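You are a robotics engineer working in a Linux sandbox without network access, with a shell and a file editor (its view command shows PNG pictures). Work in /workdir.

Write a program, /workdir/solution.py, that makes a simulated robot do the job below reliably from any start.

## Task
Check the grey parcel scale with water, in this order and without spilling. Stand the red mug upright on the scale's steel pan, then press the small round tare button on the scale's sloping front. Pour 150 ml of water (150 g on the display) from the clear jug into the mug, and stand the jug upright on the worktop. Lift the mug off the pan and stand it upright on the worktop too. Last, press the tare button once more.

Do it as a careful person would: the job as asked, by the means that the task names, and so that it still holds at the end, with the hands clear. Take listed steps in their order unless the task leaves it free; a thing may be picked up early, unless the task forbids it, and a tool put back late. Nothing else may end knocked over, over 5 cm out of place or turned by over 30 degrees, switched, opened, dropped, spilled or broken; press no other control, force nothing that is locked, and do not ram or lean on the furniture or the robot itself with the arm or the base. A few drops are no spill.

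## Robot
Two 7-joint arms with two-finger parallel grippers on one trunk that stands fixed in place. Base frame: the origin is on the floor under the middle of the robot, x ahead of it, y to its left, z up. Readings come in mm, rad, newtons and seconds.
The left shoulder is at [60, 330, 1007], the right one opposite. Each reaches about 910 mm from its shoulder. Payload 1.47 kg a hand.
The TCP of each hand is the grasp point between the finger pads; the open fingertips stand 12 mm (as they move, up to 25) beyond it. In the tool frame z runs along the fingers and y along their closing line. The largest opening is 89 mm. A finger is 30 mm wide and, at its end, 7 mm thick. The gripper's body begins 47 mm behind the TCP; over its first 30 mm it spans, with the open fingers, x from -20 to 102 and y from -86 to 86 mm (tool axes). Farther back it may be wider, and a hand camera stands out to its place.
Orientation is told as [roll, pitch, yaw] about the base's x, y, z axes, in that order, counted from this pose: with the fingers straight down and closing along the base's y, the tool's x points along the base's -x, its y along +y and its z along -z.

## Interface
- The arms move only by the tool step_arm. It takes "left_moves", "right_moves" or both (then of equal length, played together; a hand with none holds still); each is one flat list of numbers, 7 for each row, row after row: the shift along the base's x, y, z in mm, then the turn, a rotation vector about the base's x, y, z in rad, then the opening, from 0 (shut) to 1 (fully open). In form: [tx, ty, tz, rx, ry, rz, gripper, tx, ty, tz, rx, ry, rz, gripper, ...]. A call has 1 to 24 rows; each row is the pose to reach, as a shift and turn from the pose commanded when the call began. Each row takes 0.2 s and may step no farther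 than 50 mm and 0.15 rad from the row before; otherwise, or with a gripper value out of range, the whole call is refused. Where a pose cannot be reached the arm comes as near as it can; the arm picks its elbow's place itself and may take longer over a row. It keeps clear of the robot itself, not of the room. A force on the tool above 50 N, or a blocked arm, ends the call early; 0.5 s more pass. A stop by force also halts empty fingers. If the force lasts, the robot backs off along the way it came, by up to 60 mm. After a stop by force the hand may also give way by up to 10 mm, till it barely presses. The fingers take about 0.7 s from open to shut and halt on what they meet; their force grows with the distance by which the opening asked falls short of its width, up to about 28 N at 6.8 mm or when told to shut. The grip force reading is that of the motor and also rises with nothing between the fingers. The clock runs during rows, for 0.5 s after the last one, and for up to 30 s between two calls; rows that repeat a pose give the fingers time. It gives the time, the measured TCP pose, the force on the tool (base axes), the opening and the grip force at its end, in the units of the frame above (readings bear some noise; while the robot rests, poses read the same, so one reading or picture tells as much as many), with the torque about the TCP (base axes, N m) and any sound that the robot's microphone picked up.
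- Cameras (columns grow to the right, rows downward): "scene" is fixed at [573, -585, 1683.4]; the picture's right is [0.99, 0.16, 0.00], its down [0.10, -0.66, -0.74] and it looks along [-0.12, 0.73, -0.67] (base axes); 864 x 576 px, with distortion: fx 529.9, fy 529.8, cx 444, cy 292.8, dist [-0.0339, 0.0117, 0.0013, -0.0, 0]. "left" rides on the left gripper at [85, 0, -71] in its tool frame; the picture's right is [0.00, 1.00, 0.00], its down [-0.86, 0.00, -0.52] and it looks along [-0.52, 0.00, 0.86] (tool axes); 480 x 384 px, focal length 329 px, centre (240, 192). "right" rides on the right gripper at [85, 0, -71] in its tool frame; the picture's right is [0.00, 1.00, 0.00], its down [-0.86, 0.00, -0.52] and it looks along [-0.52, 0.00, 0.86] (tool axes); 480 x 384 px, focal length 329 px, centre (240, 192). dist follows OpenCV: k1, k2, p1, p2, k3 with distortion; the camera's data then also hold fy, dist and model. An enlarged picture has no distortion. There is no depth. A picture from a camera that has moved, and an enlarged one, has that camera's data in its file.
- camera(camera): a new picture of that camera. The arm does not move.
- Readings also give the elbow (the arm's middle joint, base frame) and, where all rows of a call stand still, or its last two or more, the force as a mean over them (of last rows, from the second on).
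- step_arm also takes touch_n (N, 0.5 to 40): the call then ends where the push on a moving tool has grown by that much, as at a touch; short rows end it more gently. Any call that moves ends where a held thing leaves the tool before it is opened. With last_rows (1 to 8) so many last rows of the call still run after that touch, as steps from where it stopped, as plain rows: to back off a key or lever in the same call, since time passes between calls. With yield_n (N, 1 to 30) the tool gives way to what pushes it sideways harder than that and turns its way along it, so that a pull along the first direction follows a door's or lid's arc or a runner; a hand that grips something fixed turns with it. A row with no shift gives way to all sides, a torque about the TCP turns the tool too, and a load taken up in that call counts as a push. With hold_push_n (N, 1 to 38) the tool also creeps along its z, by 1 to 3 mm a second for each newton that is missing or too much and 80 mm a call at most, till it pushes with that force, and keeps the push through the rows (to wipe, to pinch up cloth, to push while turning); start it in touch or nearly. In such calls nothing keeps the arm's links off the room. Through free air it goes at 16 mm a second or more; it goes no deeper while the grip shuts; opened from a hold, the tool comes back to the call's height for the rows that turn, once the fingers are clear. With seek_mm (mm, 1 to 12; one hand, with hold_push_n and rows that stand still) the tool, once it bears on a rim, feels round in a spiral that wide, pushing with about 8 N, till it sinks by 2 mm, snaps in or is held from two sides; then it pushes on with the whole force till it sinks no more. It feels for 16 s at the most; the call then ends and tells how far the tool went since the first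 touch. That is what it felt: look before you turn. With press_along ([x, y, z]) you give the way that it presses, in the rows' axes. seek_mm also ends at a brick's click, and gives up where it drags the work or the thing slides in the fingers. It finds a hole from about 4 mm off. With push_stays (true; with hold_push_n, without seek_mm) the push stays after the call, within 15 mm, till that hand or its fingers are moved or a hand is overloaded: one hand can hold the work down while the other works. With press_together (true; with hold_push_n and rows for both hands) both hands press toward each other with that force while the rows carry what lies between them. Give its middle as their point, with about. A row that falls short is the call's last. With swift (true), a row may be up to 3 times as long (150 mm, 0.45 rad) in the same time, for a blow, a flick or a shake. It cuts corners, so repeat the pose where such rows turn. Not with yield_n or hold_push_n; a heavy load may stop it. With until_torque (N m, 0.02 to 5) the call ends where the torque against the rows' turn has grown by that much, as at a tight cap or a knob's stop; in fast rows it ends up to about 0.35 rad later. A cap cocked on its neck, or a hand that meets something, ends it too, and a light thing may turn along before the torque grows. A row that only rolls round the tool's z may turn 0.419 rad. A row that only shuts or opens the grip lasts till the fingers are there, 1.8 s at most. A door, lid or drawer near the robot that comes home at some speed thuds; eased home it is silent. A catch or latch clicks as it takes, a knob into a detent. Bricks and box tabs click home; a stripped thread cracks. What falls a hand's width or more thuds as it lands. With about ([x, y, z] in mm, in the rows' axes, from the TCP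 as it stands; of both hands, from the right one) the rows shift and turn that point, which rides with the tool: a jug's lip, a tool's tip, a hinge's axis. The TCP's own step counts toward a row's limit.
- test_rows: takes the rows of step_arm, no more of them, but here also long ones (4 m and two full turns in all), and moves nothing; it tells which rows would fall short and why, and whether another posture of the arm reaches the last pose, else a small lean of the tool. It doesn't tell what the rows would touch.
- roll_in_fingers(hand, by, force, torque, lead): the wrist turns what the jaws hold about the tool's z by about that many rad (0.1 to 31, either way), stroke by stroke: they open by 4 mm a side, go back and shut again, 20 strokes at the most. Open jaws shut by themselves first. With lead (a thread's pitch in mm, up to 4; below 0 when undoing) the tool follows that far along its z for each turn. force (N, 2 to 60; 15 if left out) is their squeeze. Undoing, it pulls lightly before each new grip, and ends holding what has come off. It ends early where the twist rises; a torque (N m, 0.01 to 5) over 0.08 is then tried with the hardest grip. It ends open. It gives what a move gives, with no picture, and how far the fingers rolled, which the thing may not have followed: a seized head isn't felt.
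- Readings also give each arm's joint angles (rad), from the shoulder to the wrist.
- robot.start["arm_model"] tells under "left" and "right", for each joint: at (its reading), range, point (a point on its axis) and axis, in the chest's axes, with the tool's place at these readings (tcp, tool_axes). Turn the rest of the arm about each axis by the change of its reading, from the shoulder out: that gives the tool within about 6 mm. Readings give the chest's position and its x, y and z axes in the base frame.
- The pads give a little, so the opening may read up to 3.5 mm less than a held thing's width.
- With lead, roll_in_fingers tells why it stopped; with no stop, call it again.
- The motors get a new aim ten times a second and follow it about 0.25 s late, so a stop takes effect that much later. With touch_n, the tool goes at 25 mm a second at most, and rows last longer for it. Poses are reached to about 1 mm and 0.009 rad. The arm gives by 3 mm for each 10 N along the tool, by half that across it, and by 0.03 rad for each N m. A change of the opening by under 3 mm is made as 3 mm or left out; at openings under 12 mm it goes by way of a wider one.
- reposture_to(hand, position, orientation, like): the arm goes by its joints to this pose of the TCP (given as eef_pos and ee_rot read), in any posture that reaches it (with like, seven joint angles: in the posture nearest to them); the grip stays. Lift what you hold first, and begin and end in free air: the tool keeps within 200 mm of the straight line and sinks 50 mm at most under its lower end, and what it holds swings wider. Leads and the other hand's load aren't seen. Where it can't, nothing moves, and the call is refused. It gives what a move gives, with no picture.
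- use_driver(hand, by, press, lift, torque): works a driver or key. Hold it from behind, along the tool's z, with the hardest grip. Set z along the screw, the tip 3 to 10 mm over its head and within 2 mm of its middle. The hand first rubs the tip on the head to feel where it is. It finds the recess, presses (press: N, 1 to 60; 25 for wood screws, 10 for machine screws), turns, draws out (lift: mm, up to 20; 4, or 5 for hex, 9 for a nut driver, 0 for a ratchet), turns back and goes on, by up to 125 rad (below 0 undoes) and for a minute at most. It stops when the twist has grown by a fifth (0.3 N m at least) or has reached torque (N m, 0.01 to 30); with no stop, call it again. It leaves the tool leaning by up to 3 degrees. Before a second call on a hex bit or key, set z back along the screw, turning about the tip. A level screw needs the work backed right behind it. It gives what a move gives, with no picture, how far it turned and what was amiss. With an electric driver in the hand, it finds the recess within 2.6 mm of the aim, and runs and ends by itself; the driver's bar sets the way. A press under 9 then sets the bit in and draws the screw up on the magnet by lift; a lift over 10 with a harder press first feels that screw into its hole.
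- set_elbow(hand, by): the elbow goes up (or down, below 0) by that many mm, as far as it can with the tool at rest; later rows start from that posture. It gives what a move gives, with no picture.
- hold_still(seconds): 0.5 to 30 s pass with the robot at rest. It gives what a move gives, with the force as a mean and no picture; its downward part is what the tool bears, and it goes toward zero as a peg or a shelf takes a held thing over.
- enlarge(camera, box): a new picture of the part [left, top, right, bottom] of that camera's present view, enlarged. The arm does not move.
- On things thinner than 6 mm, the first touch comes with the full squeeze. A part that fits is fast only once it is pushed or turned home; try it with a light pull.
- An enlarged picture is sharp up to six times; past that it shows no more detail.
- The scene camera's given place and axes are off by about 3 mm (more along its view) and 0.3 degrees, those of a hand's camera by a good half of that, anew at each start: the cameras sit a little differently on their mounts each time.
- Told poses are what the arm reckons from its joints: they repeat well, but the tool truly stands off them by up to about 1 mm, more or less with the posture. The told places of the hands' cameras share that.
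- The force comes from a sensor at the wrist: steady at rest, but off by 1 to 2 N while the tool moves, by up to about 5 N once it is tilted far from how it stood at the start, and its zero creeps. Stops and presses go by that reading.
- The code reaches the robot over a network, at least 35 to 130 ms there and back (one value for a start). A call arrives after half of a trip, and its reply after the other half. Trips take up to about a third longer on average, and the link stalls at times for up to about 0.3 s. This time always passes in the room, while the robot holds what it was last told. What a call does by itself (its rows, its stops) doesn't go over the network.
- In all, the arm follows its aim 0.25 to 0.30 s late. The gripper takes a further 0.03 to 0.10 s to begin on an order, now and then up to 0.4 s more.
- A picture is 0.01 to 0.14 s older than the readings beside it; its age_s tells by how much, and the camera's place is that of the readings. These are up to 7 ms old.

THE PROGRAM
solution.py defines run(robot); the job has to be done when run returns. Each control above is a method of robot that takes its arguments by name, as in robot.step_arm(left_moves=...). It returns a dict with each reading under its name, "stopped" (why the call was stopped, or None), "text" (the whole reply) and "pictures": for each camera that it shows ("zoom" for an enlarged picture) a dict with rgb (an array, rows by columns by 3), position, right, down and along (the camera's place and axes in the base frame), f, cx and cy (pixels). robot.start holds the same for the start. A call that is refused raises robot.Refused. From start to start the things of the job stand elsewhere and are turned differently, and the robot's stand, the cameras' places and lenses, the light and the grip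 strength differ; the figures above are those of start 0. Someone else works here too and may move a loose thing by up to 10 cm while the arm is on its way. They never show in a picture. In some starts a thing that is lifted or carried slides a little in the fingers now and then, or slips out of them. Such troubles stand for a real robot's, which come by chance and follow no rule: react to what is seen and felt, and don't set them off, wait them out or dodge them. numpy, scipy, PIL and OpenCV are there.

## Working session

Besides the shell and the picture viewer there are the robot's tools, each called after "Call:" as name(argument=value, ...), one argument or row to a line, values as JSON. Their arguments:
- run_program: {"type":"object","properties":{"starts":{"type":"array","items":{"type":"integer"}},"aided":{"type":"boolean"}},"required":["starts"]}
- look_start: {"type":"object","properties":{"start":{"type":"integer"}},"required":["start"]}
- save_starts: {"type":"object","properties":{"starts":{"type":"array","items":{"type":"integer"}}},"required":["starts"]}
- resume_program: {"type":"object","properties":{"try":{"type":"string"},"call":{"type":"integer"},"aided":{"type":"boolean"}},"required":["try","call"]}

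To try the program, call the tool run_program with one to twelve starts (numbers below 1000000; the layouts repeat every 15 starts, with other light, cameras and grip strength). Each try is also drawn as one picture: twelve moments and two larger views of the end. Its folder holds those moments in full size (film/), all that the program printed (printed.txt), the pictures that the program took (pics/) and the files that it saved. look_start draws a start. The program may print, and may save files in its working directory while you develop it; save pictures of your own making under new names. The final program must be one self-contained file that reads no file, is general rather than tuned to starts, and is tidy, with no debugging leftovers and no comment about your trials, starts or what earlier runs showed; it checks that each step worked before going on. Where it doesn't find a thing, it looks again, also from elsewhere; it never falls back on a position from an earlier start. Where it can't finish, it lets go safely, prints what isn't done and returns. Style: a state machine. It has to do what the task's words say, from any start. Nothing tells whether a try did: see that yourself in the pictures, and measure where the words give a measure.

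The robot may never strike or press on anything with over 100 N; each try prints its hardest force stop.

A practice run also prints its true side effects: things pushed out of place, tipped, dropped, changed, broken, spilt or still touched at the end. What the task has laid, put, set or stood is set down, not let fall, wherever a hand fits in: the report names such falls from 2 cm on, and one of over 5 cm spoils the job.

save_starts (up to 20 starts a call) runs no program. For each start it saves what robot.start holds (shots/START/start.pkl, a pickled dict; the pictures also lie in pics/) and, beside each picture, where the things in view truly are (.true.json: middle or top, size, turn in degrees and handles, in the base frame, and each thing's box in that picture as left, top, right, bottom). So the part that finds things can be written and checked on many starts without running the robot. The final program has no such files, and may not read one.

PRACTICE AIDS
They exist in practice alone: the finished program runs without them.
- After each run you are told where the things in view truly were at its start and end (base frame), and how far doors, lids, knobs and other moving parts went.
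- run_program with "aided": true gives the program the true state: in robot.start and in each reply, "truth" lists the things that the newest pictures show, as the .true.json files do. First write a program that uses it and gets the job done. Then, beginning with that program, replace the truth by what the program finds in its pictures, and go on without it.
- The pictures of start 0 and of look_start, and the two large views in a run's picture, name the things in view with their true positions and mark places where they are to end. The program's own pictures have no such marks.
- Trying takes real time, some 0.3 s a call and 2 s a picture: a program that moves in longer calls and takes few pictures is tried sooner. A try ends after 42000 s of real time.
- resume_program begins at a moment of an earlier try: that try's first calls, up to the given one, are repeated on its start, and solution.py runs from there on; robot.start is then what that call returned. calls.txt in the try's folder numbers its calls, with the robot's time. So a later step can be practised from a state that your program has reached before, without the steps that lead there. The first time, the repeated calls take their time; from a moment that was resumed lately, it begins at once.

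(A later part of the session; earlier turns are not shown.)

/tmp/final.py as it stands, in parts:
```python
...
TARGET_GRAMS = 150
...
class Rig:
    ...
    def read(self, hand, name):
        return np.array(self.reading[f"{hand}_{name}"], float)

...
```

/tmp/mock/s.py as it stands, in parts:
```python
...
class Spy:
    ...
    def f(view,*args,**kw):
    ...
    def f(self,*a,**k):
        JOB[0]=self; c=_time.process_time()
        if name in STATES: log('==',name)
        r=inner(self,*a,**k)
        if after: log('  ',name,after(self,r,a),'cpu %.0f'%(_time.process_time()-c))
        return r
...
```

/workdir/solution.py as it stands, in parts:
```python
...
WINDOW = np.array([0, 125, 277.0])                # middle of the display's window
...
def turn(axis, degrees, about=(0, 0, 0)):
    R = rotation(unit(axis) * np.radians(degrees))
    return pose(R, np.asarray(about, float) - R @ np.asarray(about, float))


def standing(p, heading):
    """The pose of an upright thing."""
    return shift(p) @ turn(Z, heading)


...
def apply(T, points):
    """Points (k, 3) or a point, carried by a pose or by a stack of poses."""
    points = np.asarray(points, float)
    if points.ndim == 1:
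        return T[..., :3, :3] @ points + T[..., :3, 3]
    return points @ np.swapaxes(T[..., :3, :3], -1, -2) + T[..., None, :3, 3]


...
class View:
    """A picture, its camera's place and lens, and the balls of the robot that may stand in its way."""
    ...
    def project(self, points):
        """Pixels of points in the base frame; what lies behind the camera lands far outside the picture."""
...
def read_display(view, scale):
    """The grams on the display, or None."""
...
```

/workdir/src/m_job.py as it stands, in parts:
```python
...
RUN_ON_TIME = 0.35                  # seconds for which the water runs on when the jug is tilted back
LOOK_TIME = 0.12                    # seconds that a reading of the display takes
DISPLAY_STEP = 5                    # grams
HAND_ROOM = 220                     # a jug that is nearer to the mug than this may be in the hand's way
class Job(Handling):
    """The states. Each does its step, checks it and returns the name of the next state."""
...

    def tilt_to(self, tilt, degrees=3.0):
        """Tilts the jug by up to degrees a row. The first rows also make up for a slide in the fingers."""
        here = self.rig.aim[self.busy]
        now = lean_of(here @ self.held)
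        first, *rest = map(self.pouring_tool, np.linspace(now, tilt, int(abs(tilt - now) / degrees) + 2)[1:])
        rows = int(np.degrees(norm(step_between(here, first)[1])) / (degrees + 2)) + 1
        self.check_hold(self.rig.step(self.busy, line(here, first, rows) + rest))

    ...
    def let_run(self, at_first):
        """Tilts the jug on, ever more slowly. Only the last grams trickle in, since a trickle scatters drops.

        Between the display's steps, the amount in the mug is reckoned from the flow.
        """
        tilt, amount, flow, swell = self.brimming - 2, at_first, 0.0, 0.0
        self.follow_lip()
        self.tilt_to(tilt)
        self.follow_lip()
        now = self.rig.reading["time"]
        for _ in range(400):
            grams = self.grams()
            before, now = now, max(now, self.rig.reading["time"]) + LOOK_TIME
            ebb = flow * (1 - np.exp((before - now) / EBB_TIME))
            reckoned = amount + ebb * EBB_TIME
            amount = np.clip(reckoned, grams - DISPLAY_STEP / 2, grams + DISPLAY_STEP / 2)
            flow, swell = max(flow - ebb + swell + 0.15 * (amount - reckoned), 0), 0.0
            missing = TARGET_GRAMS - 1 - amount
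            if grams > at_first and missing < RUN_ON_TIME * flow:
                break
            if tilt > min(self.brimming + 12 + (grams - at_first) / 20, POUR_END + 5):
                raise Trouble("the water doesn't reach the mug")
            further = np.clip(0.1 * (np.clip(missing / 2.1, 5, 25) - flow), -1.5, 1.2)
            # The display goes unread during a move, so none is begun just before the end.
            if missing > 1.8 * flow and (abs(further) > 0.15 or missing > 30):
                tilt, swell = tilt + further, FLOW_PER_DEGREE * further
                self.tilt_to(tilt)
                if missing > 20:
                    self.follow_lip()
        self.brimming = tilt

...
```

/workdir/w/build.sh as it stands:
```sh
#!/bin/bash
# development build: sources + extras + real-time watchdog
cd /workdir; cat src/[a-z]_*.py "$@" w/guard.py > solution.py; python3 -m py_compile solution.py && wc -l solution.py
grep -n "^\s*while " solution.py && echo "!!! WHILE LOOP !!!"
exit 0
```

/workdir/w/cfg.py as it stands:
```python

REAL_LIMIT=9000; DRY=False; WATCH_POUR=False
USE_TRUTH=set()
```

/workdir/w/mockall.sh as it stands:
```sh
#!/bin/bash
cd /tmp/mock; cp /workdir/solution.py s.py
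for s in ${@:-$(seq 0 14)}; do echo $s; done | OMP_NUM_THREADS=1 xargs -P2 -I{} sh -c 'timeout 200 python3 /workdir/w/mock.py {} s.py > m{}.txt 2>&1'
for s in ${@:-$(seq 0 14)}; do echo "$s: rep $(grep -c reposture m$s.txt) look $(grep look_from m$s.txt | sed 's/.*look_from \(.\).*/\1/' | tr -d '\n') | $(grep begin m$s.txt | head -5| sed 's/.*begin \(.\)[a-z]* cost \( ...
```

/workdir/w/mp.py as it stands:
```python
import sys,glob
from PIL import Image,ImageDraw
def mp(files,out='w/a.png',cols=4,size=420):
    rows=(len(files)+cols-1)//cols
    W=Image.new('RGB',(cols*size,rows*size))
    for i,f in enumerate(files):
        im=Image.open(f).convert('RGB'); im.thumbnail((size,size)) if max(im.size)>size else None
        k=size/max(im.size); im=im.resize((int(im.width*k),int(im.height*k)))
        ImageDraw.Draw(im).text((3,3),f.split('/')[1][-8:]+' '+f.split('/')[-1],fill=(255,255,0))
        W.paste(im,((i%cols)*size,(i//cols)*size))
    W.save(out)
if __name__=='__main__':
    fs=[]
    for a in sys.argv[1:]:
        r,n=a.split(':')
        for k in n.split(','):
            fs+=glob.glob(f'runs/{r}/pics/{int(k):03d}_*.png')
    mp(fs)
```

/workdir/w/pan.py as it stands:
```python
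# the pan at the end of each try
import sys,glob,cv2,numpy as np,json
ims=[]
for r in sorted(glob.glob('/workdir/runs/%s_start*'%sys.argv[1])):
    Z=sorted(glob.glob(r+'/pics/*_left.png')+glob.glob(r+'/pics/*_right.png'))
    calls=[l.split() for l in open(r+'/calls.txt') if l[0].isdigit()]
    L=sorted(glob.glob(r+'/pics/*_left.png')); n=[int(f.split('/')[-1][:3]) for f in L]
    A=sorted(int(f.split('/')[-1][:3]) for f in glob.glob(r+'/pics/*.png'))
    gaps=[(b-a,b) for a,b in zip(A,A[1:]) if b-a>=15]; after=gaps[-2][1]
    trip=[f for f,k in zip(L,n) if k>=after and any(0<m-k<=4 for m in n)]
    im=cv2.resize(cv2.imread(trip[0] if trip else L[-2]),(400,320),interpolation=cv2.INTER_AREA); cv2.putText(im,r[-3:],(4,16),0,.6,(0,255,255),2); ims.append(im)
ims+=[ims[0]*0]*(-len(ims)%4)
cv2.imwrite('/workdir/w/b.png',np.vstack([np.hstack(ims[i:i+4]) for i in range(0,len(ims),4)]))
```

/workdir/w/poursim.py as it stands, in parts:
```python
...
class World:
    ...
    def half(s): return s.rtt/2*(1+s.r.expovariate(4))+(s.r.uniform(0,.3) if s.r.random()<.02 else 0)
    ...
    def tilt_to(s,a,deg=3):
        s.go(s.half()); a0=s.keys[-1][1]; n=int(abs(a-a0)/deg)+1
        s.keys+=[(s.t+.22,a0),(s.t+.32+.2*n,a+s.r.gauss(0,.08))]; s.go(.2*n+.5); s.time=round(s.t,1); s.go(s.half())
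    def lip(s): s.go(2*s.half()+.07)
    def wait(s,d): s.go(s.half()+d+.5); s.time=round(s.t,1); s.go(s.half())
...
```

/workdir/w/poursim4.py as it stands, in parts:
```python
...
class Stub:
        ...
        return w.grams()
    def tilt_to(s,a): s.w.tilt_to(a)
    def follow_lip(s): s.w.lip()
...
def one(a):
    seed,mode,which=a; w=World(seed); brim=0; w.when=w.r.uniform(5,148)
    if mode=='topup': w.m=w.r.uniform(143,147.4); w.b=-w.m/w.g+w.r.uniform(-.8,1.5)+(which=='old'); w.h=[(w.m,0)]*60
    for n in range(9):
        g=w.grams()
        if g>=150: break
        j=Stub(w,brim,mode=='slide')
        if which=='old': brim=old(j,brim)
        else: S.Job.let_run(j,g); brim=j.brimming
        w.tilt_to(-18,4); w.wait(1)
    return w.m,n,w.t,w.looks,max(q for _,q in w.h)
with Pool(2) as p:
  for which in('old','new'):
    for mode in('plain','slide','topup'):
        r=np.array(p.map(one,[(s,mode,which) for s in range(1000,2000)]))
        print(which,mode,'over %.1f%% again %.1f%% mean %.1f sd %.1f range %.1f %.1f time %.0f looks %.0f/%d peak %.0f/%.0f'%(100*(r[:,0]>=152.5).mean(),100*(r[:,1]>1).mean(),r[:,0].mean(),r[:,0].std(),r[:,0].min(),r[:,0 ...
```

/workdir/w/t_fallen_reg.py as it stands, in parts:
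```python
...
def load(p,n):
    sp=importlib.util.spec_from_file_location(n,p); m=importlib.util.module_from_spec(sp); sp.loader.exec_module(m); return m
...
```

Call:
run_program(
  starts=[506,507,508,509,510,511],
  aided=false,
)

```text
start 506: the program ran to its end; ended at 303 s after 239 calls; force stops 0; side effects: none; picture: runs/044_start506/film.png
truly, at the start (base frame, mm): mug middle [398.0, -80.0, 957.0], turned 0.0 degrees; parcel scale pan top [715.0, 108.0, 1015.0], turned -90.0 degrees; parcel scale tare button middle [551.0, 48.0, 974.0], slid to -0.0 (shut 0.0, open 2.0); water jug middle [333.0, 139.0, 1015.0], turned -148.0 degrees; short worktop top [590.0, -70.0, 910.0], turned 0.0 degrees; parcel scale middle [695.0, 108.0, 1120.0], turned -90.0 degrees
truly, at the end (base frame, mm): mug middle [397.0, -83.0, 957.0], turned 0.0 degrees; parcel scale pan top [715.0, 108.0, 1015.0], turned -90.0 degrees; parcel scale tare button middle [551.0, 48.0, 974.0], slid to -0.0 (shut 0.0, open 2.0); water jug middle [330.0, 138.0, 1015.0], turned -150.0 degrees; short worktop top [590.0, -70.0, 910.0], turned 0.0 degrees
truly, parts that move: parcel scale tare button slides from 0 (shut) to 2 (open) mm: -0 at the start, -0 to 1.7 on the way, -0 at the end
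The display shows 150 g.
The last step is done.

start 507: the program ran to its end; ended at 284 s after 233 calls; force stops 0; side effects: none; picture: runs/044_start507/film.png
truly, at the start (base frame, mm): mug middle [609.0, -90.0, 957.0], turned 109.0 degrees; parcel scale pan top [730.0, 239.0, 1015.0], turned -45.0 degrees; parcel scale tare button middle [657.0, 81.0, 974.0], slid to -0.0 (shut 0.0, open 2.0); water jug middle [412.0, 97.0, 1015.0], turned -132.0 degrees; short worktop top [714.0, 49.0, 910.0], turned 45.0 degrees
truly, at the end (base frame, mm): mug middle [605.0, -93.0, 957.0], turned 116.0 degrees; parcel scale pan top [730.0, 239.0, 1015.0], turned -45.0 degrees; parcel scale tare button middle [657.0, 81.0, 974.0], slid to -0.0 (shut 0.0, open 2.0); water jug middle [410.0, 100.0, 1015.0], turned -129.0 degrees; short worktop top [714.0, 49.0, 910.0], turned 45.0 degrees
truly, parts that move: parcel scale tare button slides from 0 (shut) to 2 (open) mm: -0 at the start, -0 to 1.5 on the way, -0 at the end
The display shows 150 g.
The last step is done.

start 508: the program ran to its end; ended at 267 s after 246 calls; force stops 0; side effects: none; picture: runs/044_start508/film.png
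truly, at the start (base frame, mm): mug middle [585.0, -65.0, 957.0], turned 45.0 degrees; parcel scale pan top [677.0, 292.0, 1015.0], turned -45.0 degrees; parcel scale tare button middle [604.0, 134.0, 974.0], slid to -0.0 (shut 0.0, open 2.0); water jug middle [446.0, 39.0, 1015.0], turned 111.0 degrees; short worktop top [679.0, 85.0, 910.0], turned 45.0 degrees
truly, at the end (base frame, mm): mug middle [566.0, -131.0, 957.0], turned -84.0 degrees; parcel scale pan top [677.0, 292.0, 1015.0], turned -45.0 degrees; parcel scale tare button middle [604.0, 134.0, 974.0], slid to -0.0 (shut 0.0, open 2.0); water jug middle [449.0, 40.0, 1015.0], turned 113.0 degrees; short worktop top [679.0, 85.0, 910.0], turned 45.0 degrees
truly, parts that move: parcel scale tare button slides from 0 (shut) to 2 (open) mm: -0 at the start, -0 to 1.1 on the way, -0 at the end
The display shows 150 g.
The last step is done.

start 509: the program ran to its end; ended at 268 s after 238 calls; force stops 0; side effects: none; picture: runs/044_start509/film.png
truly, at the start (base frame, mm): mug middle [620.0, -80.0, 957.0], turned 67.0 degrees; parcel scale pan top [694.0, 275.0, 1015.0], turned -45.0 degrees; parcel scale tare button middle [620.0, 117.0, 974.0], slid to -0.0 (shut 0.0, open 2.0); water jug middle [484.0, 35.0, 1015.0], turned 140.0 degrees; short worktop top [679.0, 85.0, 910.0], turned 45.0 degrees
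truly, at the end (base frame, mm): mug middle [628.0, -111.0, 957.0], turned -37.0 degrees; parcel scale pan top [694.0, 275.0, 1015.0], turned -45.0 degrees; parcel scale tare button middle [620.0, 117.0, 974.0], slid to -0.0 (shut 0.0, open 2.0); water jug middle [477.0, 34.0, 1015.0], turned 136.0 degrees; short worktop top [679.0, 85.0, 910.0], turned 45.0 degrees
truly, parts that move: parcel scale tare button slides from 0 (shut) to 2 (open) mm: -0 at the start, -0 to 1.6 on the way, -0 at the end
The display shows 150 g.
The last step is done.

start 510: the program ran to its end; ended at 267 s after 241 calls; force stops 0; side effects: none; picture: runs/044_start510/film.png
truly, at the start (base frame, mm): mug middle [538.0, 36.0, 957.0], turned -92.0 degrees; parcel scale pan top [626.0, 414.0, 1015.0], turned -45.0 degrees; parcel scale tare button middle [553.0, 255.0, 974.0], slid to -0.0 (shut 0.0, open 2.0); water jug middle [367.0, 162.0, 1015.0], turned 165.0 degrees; short worktop top [679.0, 155.0, 910.0], turned 45.0 degrees
truly, at the end (base frame, mm): mug middle [531.0, 70.0, 957.0], turned 118.0 degrees; parcel scale pan top [626.0, 414.0, 1015.0], turned -45.0 degrees; parcel scale tare button middle [553.0, 255.0, 974.0], slid to -0.0 (shut 0.0, open 2.0); water jug middle [366.0, 161.0, 1015.0], turned 165.0 degrees; short worktop top [679.0, 155.0, 910.0], turned 45.0 degrees
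truly, parts that move: parcel scale tare button slides from 0 (shut) to 2 (open) mm: -0 at the start, -0 to 1.6 on the way, -0 at the end
The display shows 150 g.
The last step is done.

start 511: the program ran to its end; ended at 364 s after 275 calls; force stops 0; side effects: none; picture: runs/044_start511/film.png
truly, at the start (base frame, mm): mug middle [619.0, 4.0, 957.0], turned 57.0 degrees; parcel scale pan top [699.0, 341.0, 1015.0], turned -45.0 degrees; parcel scale tare button middle [625.0, 183.0, 974.0], slid to -0.0 (shut 0.0, open 2.0); water jug middle [442.0, 13.0, 1015.0], turned 41.0 degrees
truly, at the end (base frame, mm): mug middle [616.0, 2.0, 957.0], turned 76.0 degrees; parcel scale pan top [699.0, 341.0, 1015.0], turned -45.0 degrees; parcel scale tare button middle [625.0, 183.0, 974.0], slid to -0.0 (shut 0.0, open 2.0); water jug middle [441.0, 17.0, 1015.0], turned 37.0 degrees
truly, parts that move: parcel scale tare button slides from 0 (shut) to 2 (open) mm: -0 at the start, -0 to 1.5 on the way, -0 at the end
taking the jug: the mug has been moved
The display shows 150 g.
The last step is done.
```

```bash
cd /workdir; cmp solution.py w/solution_final_044.py && echo same; python3 w/pan.py 044; python3 - <<'E'
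import sys,glob; sys.path.insert(0,'w')
from mp import mp
fs=[f for f in sorted(glob.glob('runs/044_start511/pics/*.png')) if 70<int(f.split('/')[-1][:3])<125]
print([f.split('/')[-1] for f in fs]); mp(fs[:18],cols=6,size=280)
E
```

```text
same
['071_zoom.png', '077_right.png', '078_zoom.png', '086_zoom.png', '087_zoom.png', '088_zoom.png', '092_left.png', '093_zoom.png', '097_left.png', '098_zoom.png', '100_left.png', '103_left.png']
```

View /workdir/w/b.png

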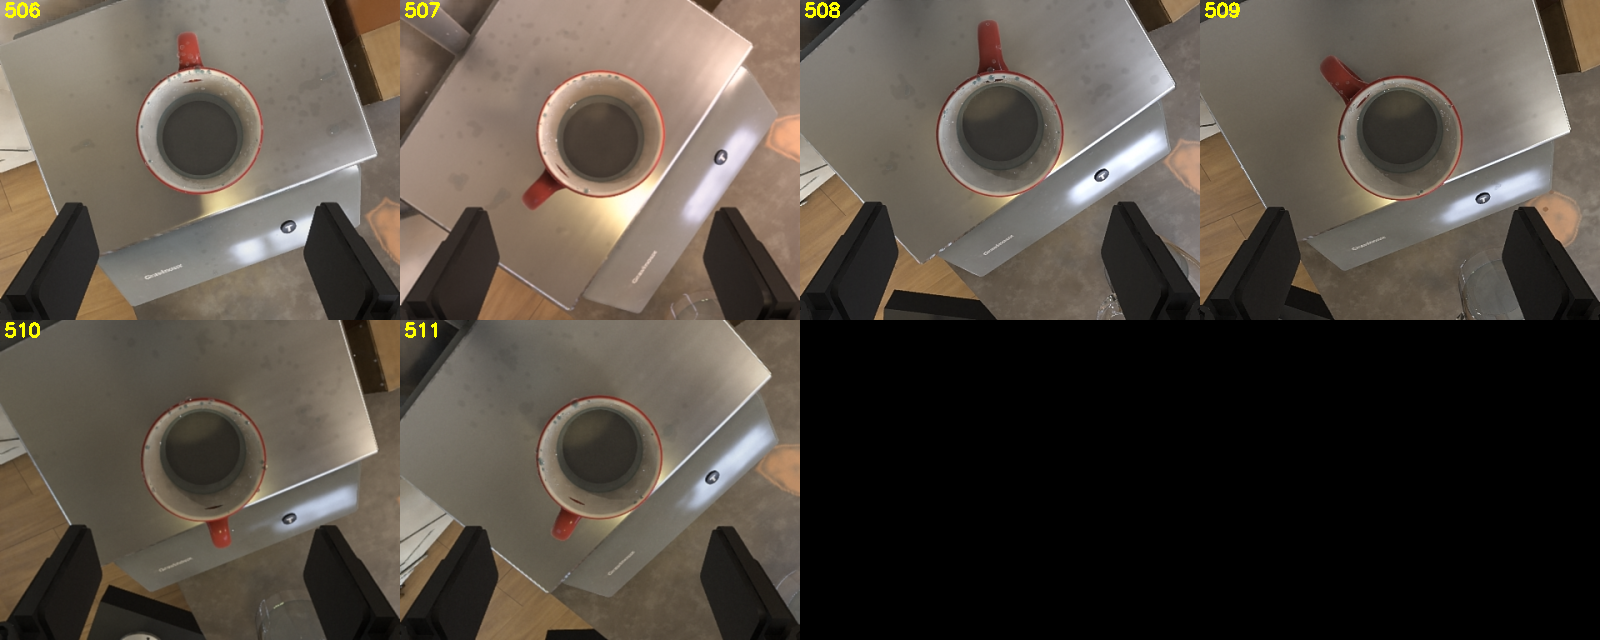

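View /workdir/w/a.png

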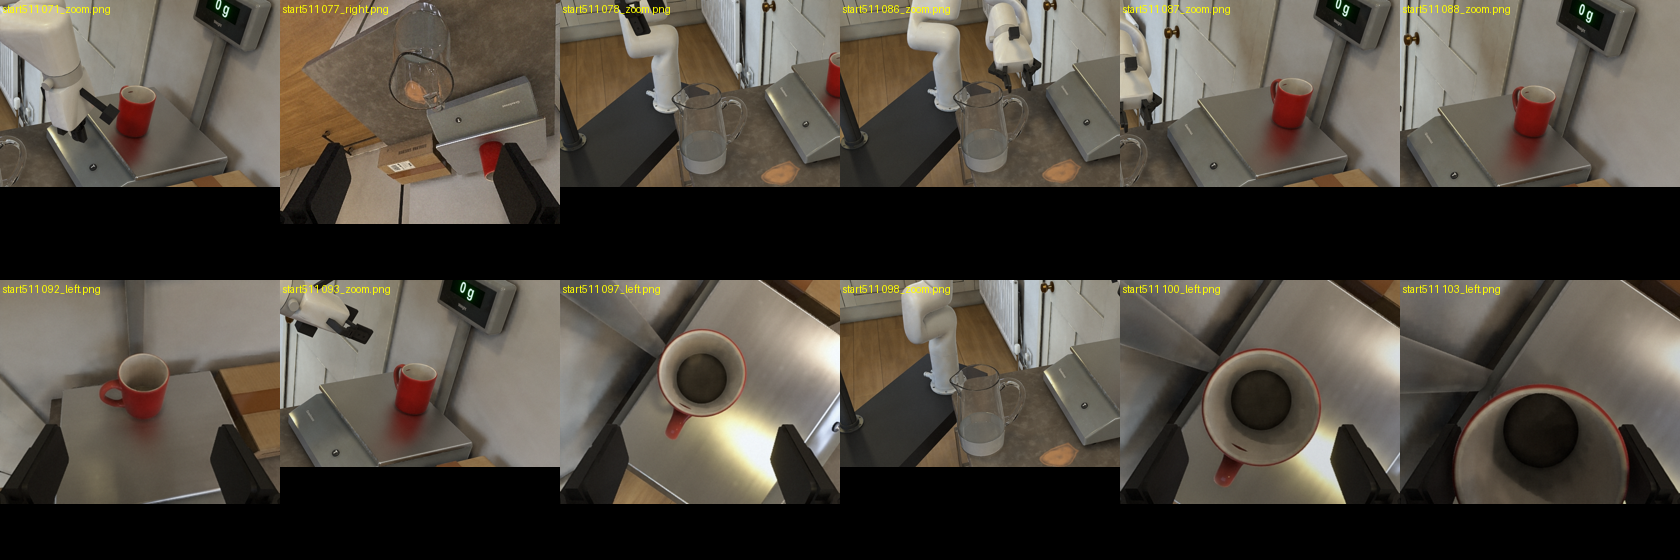

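Call:
run_program(
  starts=[512,513,514,517],
  aided=false,
)

```text
start 512: the program ran to its end; ended at 282 s after 259 calls; force stops 0; side effects: none; picture: runs/045_start512/film.png
truly, at the start (base frame, mm): mug middle [667.0, -90.0, 957.0], turned -95.0 degrees; parcel scale pan top [750.0, 290.0, 1015.0], turned -45.0 degrees; parcel scale tare button middle [676.0, 132.0, 974.0], slid to -0.0 (shut 0.0, open 2.0); water jug middle [484.0, 95.0, 1015.0], turned -162.0 degrees; short worktop top [750.0, 85.0, 910.0], turned 45.0 degrees
truly, at the end (base frame, mm): mug middle [683.0, -85.0, 957.0], turned -36.0 degrees; parcel scale pan top [750.0, 290.0, 1015.0], turned -45.0 degrees; parcel scale tare button middle [676.0, 132.0, 974.0], slid to -0.0 (shut 0.0, open 2.0); water jug middle [481.0, 96.0, 1015.0], turned -160.0 degrees; short worktop top [750.0, 85.0, 910.0], turned 45.0 degrees
truly, parts that move: parcel scale tare button slides from 0 (shut) to 2 (open) mm: -0 at the start, -0 to 1.5 on the way, -0 at the end
The display shows 150 g.
The last step is done.

start 513: the program ran to its end; ended at 305 s after 277 calls; force stops 0; side effects: none; picture: runs/045_start513/film.png
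truly, at the start (base frame, mm): mug middle [624.0, -55.0, 957.0], turned -170.0 degrees; parcel scale pan top [732.0, 307.0, 1015.0], turned -45.0 degrees; parcel scale tare button middle [659.0, 149.0, 974.0], slid to -0.0 (shut 0.0, open 2.0); water jug middle [508.0, 59.0, 1015.0], turned 54.0 degrees
truly, at the end (base frame, mm): mug middle [640.0, -38.0, 957.0], turned 100.0 degrees; parcel scale pan top [732.0, 307.0, 1015.0], turned -45.0 degrees; parcel scale tare button middle [659.0, 149.0, 974.0], slid to -0.0 (shut 0.0, open 2.0); water jug middle [510.0, 60.0, 1015.0], turned 53.0 degrees
truly, parts that move: parcel scale tare button slides from 0 (shut) to 2 (open) mm: -0 at the start, -0 to 1.4 on the way, -0 at the end
The display shows 150 g.
The last step is done.

start 514: the program ran to its end; ended at 295 s after 278 calls; force stops 0; side effects: none; picture: runs/045_start514/film.png
truly, at the start (base frame, mm): mug middle [530.0, -22.0, 957.0], turned -146.0 degrees; parcel scale pan top [618.0, 351.0, 1009.0], turned -45.0 degrees; parcel scale tare button middle [546.0, 192.0, 971.0], slid to -0.0 (shut 0.0, open 2.0); water jug middle [347.0, 102.0, 1015.0], turned 164.0 degrees; short worktop top [679.0, 85.0, 910.0], turned 45.0 degrees
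truly, at the end (base frame, mm): mug middle [532.0, -23.0, 957.0], turned -131.0 degrees; parcel scale pan top [618.0, 351.0, 1009.0], turned -45.0 degrees; parcel scale tare button middle [546.0, 192.0, 971.0], slid to -0.0 (shut 0.0, open 2.0); water jug middle [346.0, 101.0, 1015.0], turned 166.0 degrees; short worktop top [679.0, 85.0, 910.0], turned 45.0 degrees
truly, parts that move: parcel scale tare button slides from 0 (shut) to 2 (open) mm: -0 at the start, -0 to 1.3 on the way, -0 at the end
The display shows 155 g, which is too much.
The last step is done.

start 517: the program ran to its end; ended at 249 s after 248 calls; force stops 0; side effects: none; picture: runs/045_start517/film.png
truly, at the start (base frame, mm): mug middle [486.0, 33.0, 957.0], turned 145.0 degrees; parcel scale pan top [589.0, 380.0, 1015.0], turned -45.0 degrees; parcel scale tare button middle [516.0, 222.0, 974.0], slid to -0.0 (shut 0.0, open 2.0); water jug middle [332.0, 168.0, 1015.0], turned 163.0 degrees; short worktop top [643.0, 120.0, 910.0], turned 45.0 degrees
truly, at the end (base frame, mm): mug middle [499.0, 39.0, 957.0], turned 100.0 degrees; parcel scale pan top [589.0, 380.0, 1015.0], turned -45.0 degrees; parcel scale tare button middle [516.0, 222.0, 974.0], slid to -0.0 (shut 0.0, open 2.0); water jug middle [331.0, 165.0, 1015.0], turned 161.0 degrees; short worktop top [643.0, 120.0, 910.0], turned 45.0 degrees
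truly, parts that move: parcel scale tare button slides from 0 (shut) to 2 (open) mm: -0 at the start, -0 to 1.9 on the way, -0 at the end
The display shows 150 g.
The last step is done.
```

```bash
cd /workdir; cat > w/series.py <<'E'
import sys,json,glob,re; sys.path.insert(0,'.')
import numpy as np
from PIL import Image
from solution import *
PAN={0:(626,414,-45),1:(699,341,-45),2:(750,290,-45),3:(732,307,-45),4:(618,351,-45),5:(872,158,-90),6:(718,322,-45),7:(589,380,-45),8:(675,293,-45),9:(685,91,-90),10:(684,285,-45),11:(715,108,-90),12:(730,239,-45),13:(677,292,-45),14:(694,275,-45)}
def series(d):
    s=int(d.split('start')[1]); x,y,a=PAN[s%15]; S=standing([x,y,1013],a)
    if s%15==4: S=standing([x,y,1008],a)@turn(Y,-2.85)
    calls=[(float(l.split()[1]),l.split()[3]) for l in open(d+'/calls.txt')]
    pics=iter([f for f in sorted(glob.glob(d+'/pics/*.png')) if not f.split('/')[-1].startswith('000')]); out=[]
    for t,c in calls:
        if c in('camera','enlarge'):
            f=next(pics); p=json.load(open(f[:-4]+'.json')); p['rgb']=np.array(Image.open(f).convert('RGB')); v=View(p)
            W=apply(S,WINDOW); g=read_display(v,S) if c=='enlarge' and norm(v.project(W)-v.size/2)<.3*v.size[0] else None
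            out.append((t,'L' if g is None else g,f))
        else: out.append((t,c[0].upper(),None))
    return out
if __name__=='__main__':
  for d in sum((sorted(glob.glob('runs/'+a)) for a in sys.argv[1:]),[]):
    o=series(d); I=[i for i,(t,g,f) in enumerate(o) if isinstance(g,int) and 85<=g<=175]
    if not I: print(d,'none'); continue
    t0=o[I[0]][0]; txt=[]
    for g,grp in itertools.groupby(o[I[0]:I[-1]+1],key=lambda r:r[1]):
        grp=list(grp); txt.append(g if isinstance(g,str) else f'{g}@{grp[0][0]-t0:.1f}'+(f'-{grp[-1][0]-t0:.1f}x{len(grp)}' if len(grp)>1 else ''))
    print(d[5:],' '.join(txt))
E
python3 w/series.py '045*' '044*'
```

```text
045_start512 90@0.0 S 105@0.9 S 120@1.8-2.1x4 125@2.1-2.5x7 S 135@3.4-3.7x5 140@3.7-4.3x10 145@4.4-5.1x10 150@5.2-5.3x3 S H 150@9.2
045_start513 100@0.0 S L 115@1.0 S L 130@2.0 S L 140@3.1-3.9x10 145@4.0-5.8x20 150@5.9-6.6x9 S H 145@10.5 L S L 145@13.1 S 150@13.9 S H 150@17.6
045_start514 85@0.0 S L 105@1.0 S L 120@2.0 S L 130@3.0-3.1x3 135@3.2-3.9x14 S 140@4.8-4.9x4 145@5.0-6.8x31 S 150@7.6 S H 155@11.4
045_start517 85@0.0 S L 100@1.0 S L 120@2.1-2.2x3 125@2.3-2.5x6 130@2.6 125@2.7 130@2.8-3.1x6 135@3.1-3.6x8 140@3.6-4.0x6 145@4.1-4.6x9 150@4.7-4.9x3 S H 150@8.4
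044_start506 90@0.0 S L 110@1.1 S L 125@2.2-2.4x2 130@2.5 S L 135@3.6-3.7x2 140@3.8-4.7x8 145@4.8-5.7x9 150@5.8-6.1x3 S H 150@10.4
044_start507 105@0.0 S 115@0.9 S 125@1.8 130@1.9-2.4x6 135@2.5-3.1x7 140@3.2-3.9x7 145@4.0-4.7x8 150@4.8-5.2x3 S H 150@9.1
044_start508 90@0.0 S L 105@1.0 S L 120@2.1-2.4x4 125@2.5-3.0x6 130@3.1-3.7x6 135@3.8-4.4x7 140@4.5-5.2x8 S 145@6.1-6.5x5 150@6.6-6.7x2 S H 150@10.3
044_start509 90@0.0 S L 110@1.0 S L 125@2.0-2.2x3 S L 135@3.2-3.7x8 140@3.8-4.2x7 S 145@5.1-5.4x5 150@5.5-5.5x2 S H 150@9.3
044_start510 90@0.0 S L 105@1.2 S L 120@2.4-2.5x2 125@2.6-3.0x4 130@3.1-3.7x5 135@3.8-4.6x7 140@4.7-5.4x7 145@5.6-6.5x8 150@6.6-6.9x3 S H 150@10.7
044_start511 85@0.0 S L 105@1.1 S L 120@2.3 125@2.5 S L 135@3.7-3.8x2 140@3.9-4.5x5 145@4.6-5.3x7 150@5.5-5.6x2 S H 150@9.2
```

```bash
cd /workdir; cat > w/poursim6.py <<'E'
import sys,itertools; sys.path.insert(0,'w')
from poursim import *
from multiprocessing import Pool
class Sloshy(World):
    def __init__(s,seed): super().__init__(seed); s.A=s.r.uniform(2,7); s.om=s.r.uniform(4,9); s.surge=s.r.uniform(0,.8); s.slow=-15
    def go(s,d):
        s.acc+=d
        while s.acc>=.02:
            s.acc-=.02; s.t+=.02; (t0,a0),(t1,a1)=s.keys[-2:]; a=a0+(a1-a0)*min(max((s.t-t0)/(t1-t0),0),1)
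            s.slow+=(a-s.slow)*.04
            e=max((a+s.surge*min(max(a-s.slow,-1),1)-s.b)*s.g-s.m+s.A*math.sin(s.om*s.t),0); q=10*(e/(10*s.tau))**s.p; s.m+=q*.02; s.h.append((s.m,q))
def make(be=.15,run=.35,short=1,guard=1.8,floor=5,div=2.1,known=True,last=9):
    def new(w,brim):
        look=(sum(2*w.half()+.015 for _ in range(10))+w.r.uniform(-.07,.07))/10 if known else .12
        tilt=brim-2; w.tilt_to(tilt); w.lip(); amount,flow,swell=5*round(w.m/5),0.,0; now=w.time; first=amount
        for _ in range(400):
            grams=w.grams(); before,now=now,max(now,w.time)+look
            ebb=flow*(1-math.exp((before-now)/2.6)); exp=amount+ebb*2.6
            amount=min(max(exp,grams-2.5),grams+2.5); flow,swell=max(flow-ebb+swell+be*(amount-exp),0),0
            missing=150-short-amount
            if grams>first and missing<run*flow: break
            more=min(max(.1*(min(max(missing/div,floor),25,missing+last)-flow),-1.5),1.2)
            if missing>guard*flow and (abs(more)>.15 or missing>30):
                tilt+=more; w.tilt_to(tilt); swell=9*more
                if missing>20: w.lip()
        return tilt
    return new
def run(ctl,seed):
    w=Sloshy(seed); brim=0
    for n in range(6):
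        if w.grams()>=150: break
        brim=ctl(w,brim); w.tilt_to(-18,4); w.wait(1)
    return w.m,n,w.looks,sum(.02 for m,q in w.h if .7<q<7 and m>60),w.rtt
def job(kw):
    R=np.array([run(make(**kw),s) for s in range(1500)]); m=R[:,0]
    return (m>=152.5).mean()*100,(m[R[:,4]<.055]>=152.5).mean()*100,(R[:,1]>1).mean()*100,m.mean(),m.std(),R[:,2].mean(),R[:,3].mean(),kw
if __name__=='__main__':
    K=[dict(known=False),{}]+[dict(div=d,run=r,short=s,be=b,last=l,guard=g) for d,r,s,b,l,g in itertools.product((2.1,2.4),(.25,.35,.45),(1,1.5),(.15,.25),(1.5,9),(1.8,2.3))]
    with Pool(2) as p: out=p.map(job,K)
    for o in out[:2]+sorted(out[2:],key=lambda o:o[0]+o[2]/10+o[6]/3)[:12]: print('over %.1f (fast link %.1f) topup %.1f mean %.1f sd %.2f looks %.0f trickle %.1f s'%o[:7],o[7])
E
time timeout 570 python3 w/poursim6.py; python3 - <<'E'
import glob,numpy as np
d=[]
for f in glob.glob('/workdir/runs/04[45]*/calls.txt'):
    c=[(float(l.split()[1]),l.split()[3]) for l in open(f)]
    h=[b[0]-a[0] for a,b in zip(c,c[1:]) if b[1]=='hold_still' and a[1]=='step_arm' and b[0]-a[0]<1.45]
    e=[b[0]-a[0] for a,b in zip(c,c[1:]) if b[1]==a[1]=='enlarge' and b[0]-a[0]<.25]
    print(f[-13:-10],'hold %.2f look %.3f'%(np.mean(h),np.mean(e)),end='; ')
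E
```

```text
over 0.4 (fast link 1.3) topup 1.5 mean 149.6 sd 0.89 looks 52 trickle 4.8 s {'known': False}
over 0.9 (fast link 0.3) topup 0.9 mean 149.6 sd 0.87 looks 53 trickle 4.8 s {}
over 0.0 (fast link 0.0) topup 2.1 mean 149.2 sd 0.77 looks 64 trickle 4.5 s {'div': 2.1, 'run': 0.25, 'short': 1.5, 'be': 0.25, 'last': 1.5, 'guard': 2.3}
over 0.0 (fast link 0.0) topup 2.2 mean 149.6 sd 0.87 looks 63 trickle 4.5 s {'div': 2.1, 'run': 0.35, 'short': 1, 'be': 0.25, 'last': 1.5, 'guard': 2.3}
over 0.0 (fast link 0.0) topup 1.6 mean 149.3 sd 0.74 looks 68 trickle 4.9 s {'div': 2.1, 'run': 0.25, 'short': 1.5, 'be': 0.15, 'last': 1.5, 'guard': 2.3}
over 0.0 (fast link 0.0) topup 1.6 mean 149.2 sd 0.76 looks 55 trickle 4.9 s {'div': 2.1, 'run': 0.25, 'short': 1.5, 'be': 0.15, 'last': 1.5, 'guard': 1.8}
over 0.0 (fast link 0.0) topup 3.1 mean 149.2 sd 0.78 looks 54 trickle 4.6 s {'div': 2.1, 'run': 0.25, 'short': 1.5, 'be': 0.25, 'last': 1.5, 'guard': 1.8}
over 0.1 (fast link 0.0) topup 1.6 mean 149.3 sd 0.79 looks 55 trickle 4.9 s {'div': 2.1, 'run': 0.25, 'short': 1.5, 'be': 0.15, 'last': 9, 'guard': 1.8}
over 0.1 (fast link 0.0) topup 3.0 mean 149.2 sd 0.82 looks 53 trickle 4.6 s {'div': 2.1, 'run': 0.25, 'short': 1.5, 'be': 0.25, 'last': 9, 'guard': 1.8}
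over 0.2 (fast link 0.3) topup 0.9 mean 149.6 sd 0.82 looks 53 trickle 4.8 s {'div': 2.1, 'run': 0.35, 'short': 1, 'be': 0.15, 'last': 1.5, 'guard': 1.8}
over 0.2 (fast link 0.0) topup 2.2 mean 149.6 sd 0.85 looks 52 trickle 4.5 s {'div': 2.1, 'run': 0.35, 'short': 1, 'be': 0.25, 'last': 1.5, 'guard': 1.8}
over 0.2 (fast link 0.0) topup 1.4 mean 149.7 sd 0.85 looks 67 trickle 4.8 s {'div': 2.1, 'run': 0.35, 'short': 1, 'be': 0.15, 'last': 1.5, 'guard': 2.3}
over 0.2 (fast link 0.3) topup 1.7 mean 149.3 sd 0.80 looks 67 trickle 4.9 s {'div': 2.1, 'run': 0.25, 'short': 1.5, 'be': 0.15, 'last': 9, 'guard': 2.3}
over 0.0 (fast link 0.0) topup 5.4 mean 149.3 sd 0.89 looks 66 trickle 4.3 s {'div': 2.1, 'run': 0.45, 'short': 1, 'be': 0.25, 'last': 1.5, 'guard': 2.3}
506 hold 1.11 look 0.146; 510 hold 1.10 look 0.143; 512 hold 1.07 look 0.097; 508 hold 1.07 look 0.125; 513 hold 1.06 look 0.108; 514 hold 1.08 look 0.075; 517 hold 1.07 look 0.089; 507 hold 1.11 look 0.109; 511 hold 1.10 look 0.158; 509 hold 1.04 look 0.118; 
real	1m46.930s
user	3m19.024s
sys	0m0.083s
```

```bash
cd /workdir; python3 - <<'E'
def rep(p,*pairs):
    s=open(p).read()
    for a,b in pairs: assert s.count(a)==1,a; s=s.replace(a,b)
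    open(p,'w').write(s)
rep('src/m_job.py',
 ("LOOK_TIME = 0.12                    # seconds that a reading of the display takes\n",""),
 ('''    def tilt_to(self, tilt, degrees=3.0):''','''    def time_a_look(self):
        """The seconds that a reading of the display takes; pictures come without the time. A wait lasts a second."""
        self.rig.wait(0.5)
        before = self.rig.reading["time"]
        for _ in range(9):
            self.grams()
        self.rig.wait(0.5)
        return np.clip((self.rig.reading["time"] - before - 1) / 10, 0.05, 0.2)

    def tilt_to(self, tilt, degrees=3.0):'''),
 ("        tilt, amount, flow, swell = self.brimming - 2, at_first, 0.0, 0.0\n",
  "        tilt, amount, flow, swell = self.brimming - 2, at_first + DISPLAY_STEP / 2, 0.0, 0.0\n        look_time = self.time_a_look()\n"),
 ("+ LOOK_TIME","+ look_time"),
 ("            flow, swell = max(flow - ebb + swell + 0.15 * (amount - reckoned), 0), 0.0\n            missing = TARGET_GRAMS - 1 - amount\n            if grams > at_first and missing < RUN_ON_TIME * flow:\n",
  "            flow = max(flow - ebb + swell + 0.2 * (amount - reckoned), 0) * (grams > at_first)\n            missing, swell = TARGET_GRAMS - 1 - amount, 0.0\n            if missing < RUN_ON_TIME * flow:\n"),
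 ("            further = np.clip(0.1 * (np.clip(missing / 2.1, 5, 25) - flow), -1.5, 1.2)\n",
  "            wanted = min(np.clip(missing / 2.1, 5, 25), missing + 1.5)\n            further = np.clip(0.1 * (wanted - flow), -1.5, 1.2)\n"),
 ("missing > 1.8 * flow","missing > 2 * flow"))
s=open('w/poursim4.py').read()
s=s.replace("from poursim import *","from poursim6 import *").replace("w=World(seed)","w=(World,Sloshy)[seed%2](seed)").replace("    def tilt_to(s,a)","    def wait(s,d): s.w.wait(d)\n    def time_a_look(s): return S.Job.time_a_look(s)\n    def tilt_to(s,a)").replace("('old','new')","('new',)").replace("range(1000,2000)","range(2000,4000)")
open('w/poursim4.py','w').write(s)
E
python3 w/final.py; timeout 400 python3 w/poursim4.py
```

```text
2118 lines; long: [] while: 0
unused local laid_mugs {'arm'}
undefined set()
new plain over 0.8% again 2.2% mean 149.6 sd 0.9 range 147.5 156.3 time 28 looks 62/146 peak 20/35
new slide over 4.0% again 2.4% mean 149.9 sd 1.3 range 147.5 163.7 time 30 looks 64/435 peak 21/46
new topup over 21.8% again 0.0% mean 151.1 sd 1.7 range 147.6 156.6 time 19 looks 25/34 peak 4/10
```

```bash
cd /workdir; python3 - <<'E'
def rep(p,*pairs):
    s=open(p).read()
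    for a,b in pairs: assert s.count(a)==1,a; s=s.replace(a,b)
    open(p,'w').write(s)
rep('src/m_job.py',
 ("at_first + DISPLAY_STEP / 2, 0.0, 0.0","at_first, 0.0, 0.0"),
 ("            flow = max(flow - ebb + swell + 0.2 * (amount - reckoned), 0) * (grams > at_first)\n            missing, swell = TARGET_GRAMS - 1 - amount, 0.0\n            if missing < RUN_ON_TIME * flow:\n",
  "            flow, swell = max(flow - ebb + swell + 0.2 * (amount - reckoned), 0), 0.0\n            missing = TARGET_GRAMS - 1 - amount\n            if grams > at_first and missing < RUN_ON_TIME * flow:\n"),
 ("for _ in range(400):","for _ in range(900):"))
E
python3 w/final.py; timeout 300 python3 w/poursim4.py; w/build.sh w/cfg.py w/shadow.py; timeout 200 w/mockall.sh 0 4 7 11; python3 w/final.py; diff w/solution_final_044.py solution.py; cp solution.py w/solution_final_046.py; rm -rf src_bak_046; cp -r src src_bak_046
```

```text
2118 lines; long: [] while: 0
unused local laid_mugs {'arm'}
undefined set()
new plain over 0.2% again 1.6% mean 149.6 sd 0.8 range 147.5 153.1 time 30 looks 66/387 peak 20/31
new slide over 3.1% again 2.2% mean 149.8 sd 1.2 range 147.5 165.0 time 32 looks 68/525 peak 21/45
new topup over 0.0% again 1.3% mean 148.8 sd 0.7 range 147.5 152.1 time 43 looks 232/751 peak 2/10
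2247 solution.py
0: rep 1 look lll | l1.7o89p60 l2.6o0p73 l1.4o44p14 l2.7o89p72 l2.8o0p85  | The display shows 150 g.;The last step is done.; 25 s, robot time 208;
4: rep 1 look rll | l1.4o89p60 l2.2o0p73 l1.3o44p14 l1.7o89p72 l2.4o0p67  | The display shows 150 g.;The last step is done.; 27 s, robot time 207;
7: rep 1 look lll | l1.9o89p72 l3.4o0p69 l1.5o44p14 l1.7o89p84 l3.6o0p85  | The display shows 150 g.;The last step is done.; 24 s, robot time 206;
11: rep 0 look rlllll | l1.4o89p60 l1.6o0p67 r1.6o44p4 l1.4o89p60 l1.6o0p67  | The display shows 150 g.;The last step is done.; 31 s, robot time 231;
2118 lines; long: [] while: 0
unused local laid_mugs {'arm'}
undefined set()
1773d1772
< LOOK_TIME = 0.12                    # seconds that a reading of the display takes
1986a1986,1994
>     def time_a_look(self):
>         """The seconds that a reading of the display takes; pictures come without the time. A wait lasts a second."""
>         self.rig.wait(0.5)
>         before = self.rig.reading["time"]
>         for _ in range(9):
>             self.grams()
>         self.rig.wait(0.5)
>         return np.clip((self.rig.reading["time"] - before - 1) / 10, 0.05, 0.2)
> 
2011a2020
>         look_time = self.time_a_look()
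2016c2025
<         for _ in range(400):
---
>         for _ in range(900):
2018c2027
<             before, now = now, max(now, self.rig.reading["time"]) + LOOK_TIME
---
>             before, now = now, max(now, self.rig.reading["time"]) + look_time
2022c2031
<             flow, swell = max(flow - ebb + swell + 0.15 * (amount - reckoned), 0), 0.0
---
>             flow, swell = max(flow - ebb + swell + 0.2 * (amount - reckoned), 0), 0.0
2028c2037,2038
<             further = np.clip(0.1 * (np.clip(missing / 2.1, 5, 25) - flow), -1.5, 1.2)
---
>             wanted = min(np.clip(missing / 2.1, 5, 25), missing + 1.5)
>             further = np.clip(0.1 * (wanted - flow), -1.5, 1.2)
2030c2040
<             if missing > 1.8 * flow and (abs(further) > 0.15 or missing > 30):
---
>             if missing > 2 * flow and (abs(further) > 0.15 or missing > 30):
```

Call:
run_program(
  starts=[529,515,516,518,519,520],
  aided=false,
)

```text
start 529: the program ran to its end; ended at 265 s after 224 calls; force stops 0; side effects: none; picture: runs/046_start529/film.png
truly, at the start (base frame, mm): mug middle [530.0, -22.0, 957.0], turned -146.0 degrees; parcel scale pan top [618.0, 351.0, 1009.0], turned -45.0 degrees; parcel scale tare button middle [546.0, 192.0, 971.0], slid to -0.0 (shut 0.0, open 2.0); water jug middle [347.0, 102.0, 1015.0], turned 164.0 degrees; short worktop top [679.0, 85.0, 910.0], turned 45.0 degrees; parcel scale middle [600.0, 341.0, 1114.0], turned -45.0 degrees
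truly, at the end (base frame, mm): mug middle [532.0, -28.0, 957.0], turned -132.0 degrees; parcel scale pan top [618.0, 351.0, 1009.0], turned -45.0 degrees; parcel scale tare button middle [546.0, 192.0, 971.0], slid to -0.0 (shut 0.0, open 2.0); water jug middle [348.0, 111.0, 1015.0], turned 163.0 degrees; short worktop top [679.0, 85.0, 910.0], turned 45.0 degrees
truly, parts that move: parcel scale tare button slides from 0 (shut) to 2 (open) mm: -0 at the start, -0 to 1.7 on the way, -0 at the end
The display shows 150 g.
The last step is done.

start 515: the program ran to its end; ended at 153 s after 95 calls; force stops 0; side effects: red mug was dragged, not carried; picture: runs/046_start515/film.png
truly, at the start (base frame, mm): mug middle [583.0, -47.0, 957.0], turned 14.0 degrees; parcel scale pan top [872.0, 158.0, 1015.0], turned -90.0 degrees; parcel scale tare button middle [708.0, 98.0, 974.0], slid to -0.0 (shut 0.0, open 2.0); water jug middle [560.0, 205.0, 1015.0], turned 113.0 degrees; short worktop top [740.0, -20.0, 910.0], turned 0.0 degrees
truly, at the end (base frame, mm): mug middle [505.0, 13.0, 957.0], turned 16.0 degrees; parcel scale pan top [872.0, 158.0, 1015.0], turned -90.0 degrees; parcel scale tare button middle [708.0, 98.0, 974.0], slid to -0.0 (shut 0.0, open 2.0); water jug middle [560.0, 205.0, 1015.0], turned 113.0 degrees; short worktop top [740.0, -20.0, 910.0], turned 0.0 degrees
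truly, parts that move: parcel scale tare button slides from 0 (shut) to 2 (open) mm: -0 at the start, -0 to -0 on the way, -0 at the end
taking the mug: the mug has been moved
taking the mug: the mug has been moved
taking the mug: the mug has been moved
taking the mug: the mug has been moved
taking the mug: the mug has been moved
taking the mug: the mug has been moved
taking the mug: the mug has been moved
Not done: taking the mug, and the steps after it.

start 516: the program ran to its end; ended at 290 s after 247 calls; force stops 0; side effects: none; picture: runs/046_start516/film.png
truly, at the start (base frame, mm): mug middle [579.0, 23.0, 957.0], turned 152.0 degrees; parcel scale pan top [718.0, 322.0, 1015.0], turned -45.0 degrees; parcel scale tare button middle [645.0, 164.0, 974.0], slid to -0.0 (shut 0.0, open 2.0); water jug middle [402.0, 116.0, 1015.0], turned 5.0 degrees; short worktop top [714.0, 120.0, 910.0], turned 45.0 degrees
truly, at the end (base frame, mm): mug middle [584.0, 27.0, 957.0], turned 123.0 degrees; parcel scale pan top [718.0, 322.0, 1015.0], turned -45.0 degrees; parcel scale tare button middle [645.0, 164.0, 974.0], slid to -0.0 (shut 0.0, open 2.0); water jug middle [399.0, 132.0, 1015.0], turned 0.0 degrees; short worktop top [714.0, 120.0, 910.0], turned 45.0 degrees
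truly, parts that move: parcel scale tare button slides from 0 (shut) to 2 (open) mm: -0 at the start, -0 to 1.4 on the way, -0 at the end
The display shows 150 g.
The last step is done.

start 518: the program ran to its end; ended at 408 s after 313 calls; force stops 0; side effects: spilled 149 ml or g; something was spilt; picture: runs/046_start518/film.png
truly, at the start (base frame, mm): mug middle [590.0, -65.0, 957.0], turned -154.0 degrees; parcel scale pan top [675.0, 293.0, 1015.0], turned -45.0 degrees; parcel scale tare button middle [602.0, 135.0, 974.0], slid to -0.0 (shut 0.0, open 2.0); water jug middle [399.0, -8.0, 1015.0], turned 112.0 degrees; short worktop top [714.0, 49.0, 910.0], turned 45.0 degrees; parcel scale middle [661.0, 279.0, 1120.0], turned -45.0 degrees
truly, at the end (base frame, mm): mug middle [599.0, -44.0, 957.0], turned 123.0 degrees; parcel scale pan top [675.0, 293.0, 1015.0], turned -45.0 degrees; parcel scale tare button middle [602.0, 135.0, 974.0], slid to -0.0 (shut 0.0, open 2.0); water jug middle [399.0, -9.0, 1015.0], turned 106.0 degrees; short worktop top [714.0, 49.0, 910.0], turned 45.0 degrees
truly, parts that move: parcel scale tare button slides from 0 (shut) to 2 (open) mm: -0 at the start, -0 to 1.1 on the way, -0 at the end
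taking the mug: the left arm stopped: stopped in row 8 (left hand): the force on the tool changed by as much as was asked; the commanded pose now lies on the row's line, as far along as the tool got
The display shows 150 g.
standing the mug in its place: the mug has slipped out of the fingers
Not done: working without a spill. The mug fell over with water in it.
The last step is done.

start 519: the program ran to its end; ended at 346 s after 273 calls; force stops 0; side effects: none; picture: runs/046_start519/film.png
truly, at the start (base frame, mm): mug middle [335.0, -79.0, 957.0], turned -153.0 degrees; parcel scale pan top [685.0, 91.0, 1015.0], turned -90.0 degrees; parcel scale tare button middle [521.0, 31.0, 974.0], slid to -0.0 (shut 0.0, open 2.0); water jug middle [314.0, 101.0, 1015.0], turned 22.0 degrees; short worktop top [540.0, -120.0, 910.0], turned 0.0 degrees
truly, at the end (base frame, mm): mug middle [336.0, -65.0, 957.0], turned 147.0 degrees; parcel scale pan top [685.0, 91.0, 1015.0], turned -90.0 degrees; parcel scale tare button middle [521.0, 31.0, 974.0], slid to -0.0 (shut 0.0, open 2.0); water jug middle [317.0, 101.0, 1015.0], turned 24.0 degrees; short worktop top [540.0, -120.0, 910.0], turned 0.0 degrees
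truly, parts that move: parcel scale tare button slides from 0 (shut) to 2 (open) mm: -0 at the start, -0 to 1.3 on the way, -0 at the end
The display shows 150 g.
The last step is done.

start 520: the program ran to its end; ended at 322 s after 281 calls; force stops 0; side effects: none; picture: runs/046_start520/film.png
truly, at the start (base frame, mm): mug middle [602.0, -80.0, 957.0], turned -99.0 degrees; parcel scale pan top [684.0, 285.0, 1015.0], turned -45.0 degrees; parcel scale tare button middle [611.0, 127.0, 974.0], slid to -0.0 (shut 0.0, open 2.0); water jug middle [388.0, 18.0, 1015.0], turned 102.0 degrees; short worktop top [679.0, 85.0, 910.0], turned 45.0 degrees
truly, at the end (base frame, mm): mug middle [604.0, -82.0, 957.0], turned -91.0 degrees; parcel scale pan top [684.0, 285.0, 1015.0], turned -45.0 degrees; parcel scale tare button middle [611.0, 127.0, 974.0], slid to -0.0 (shut 0.0, open 2.0); water jug middle [372.0, 10.0, 1015.0], turned 92.0 degrees; short worktop top [679.0, 85.0, 910.0], turned 45.0 degrees
truly, parts that move: parcel scale tare button slides from 0 (shut) to 2 (open) mm: -0 at the start, -0 to 1.4 on the way, -0 at the end
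The display shows 150 g.
The last step is done.
```

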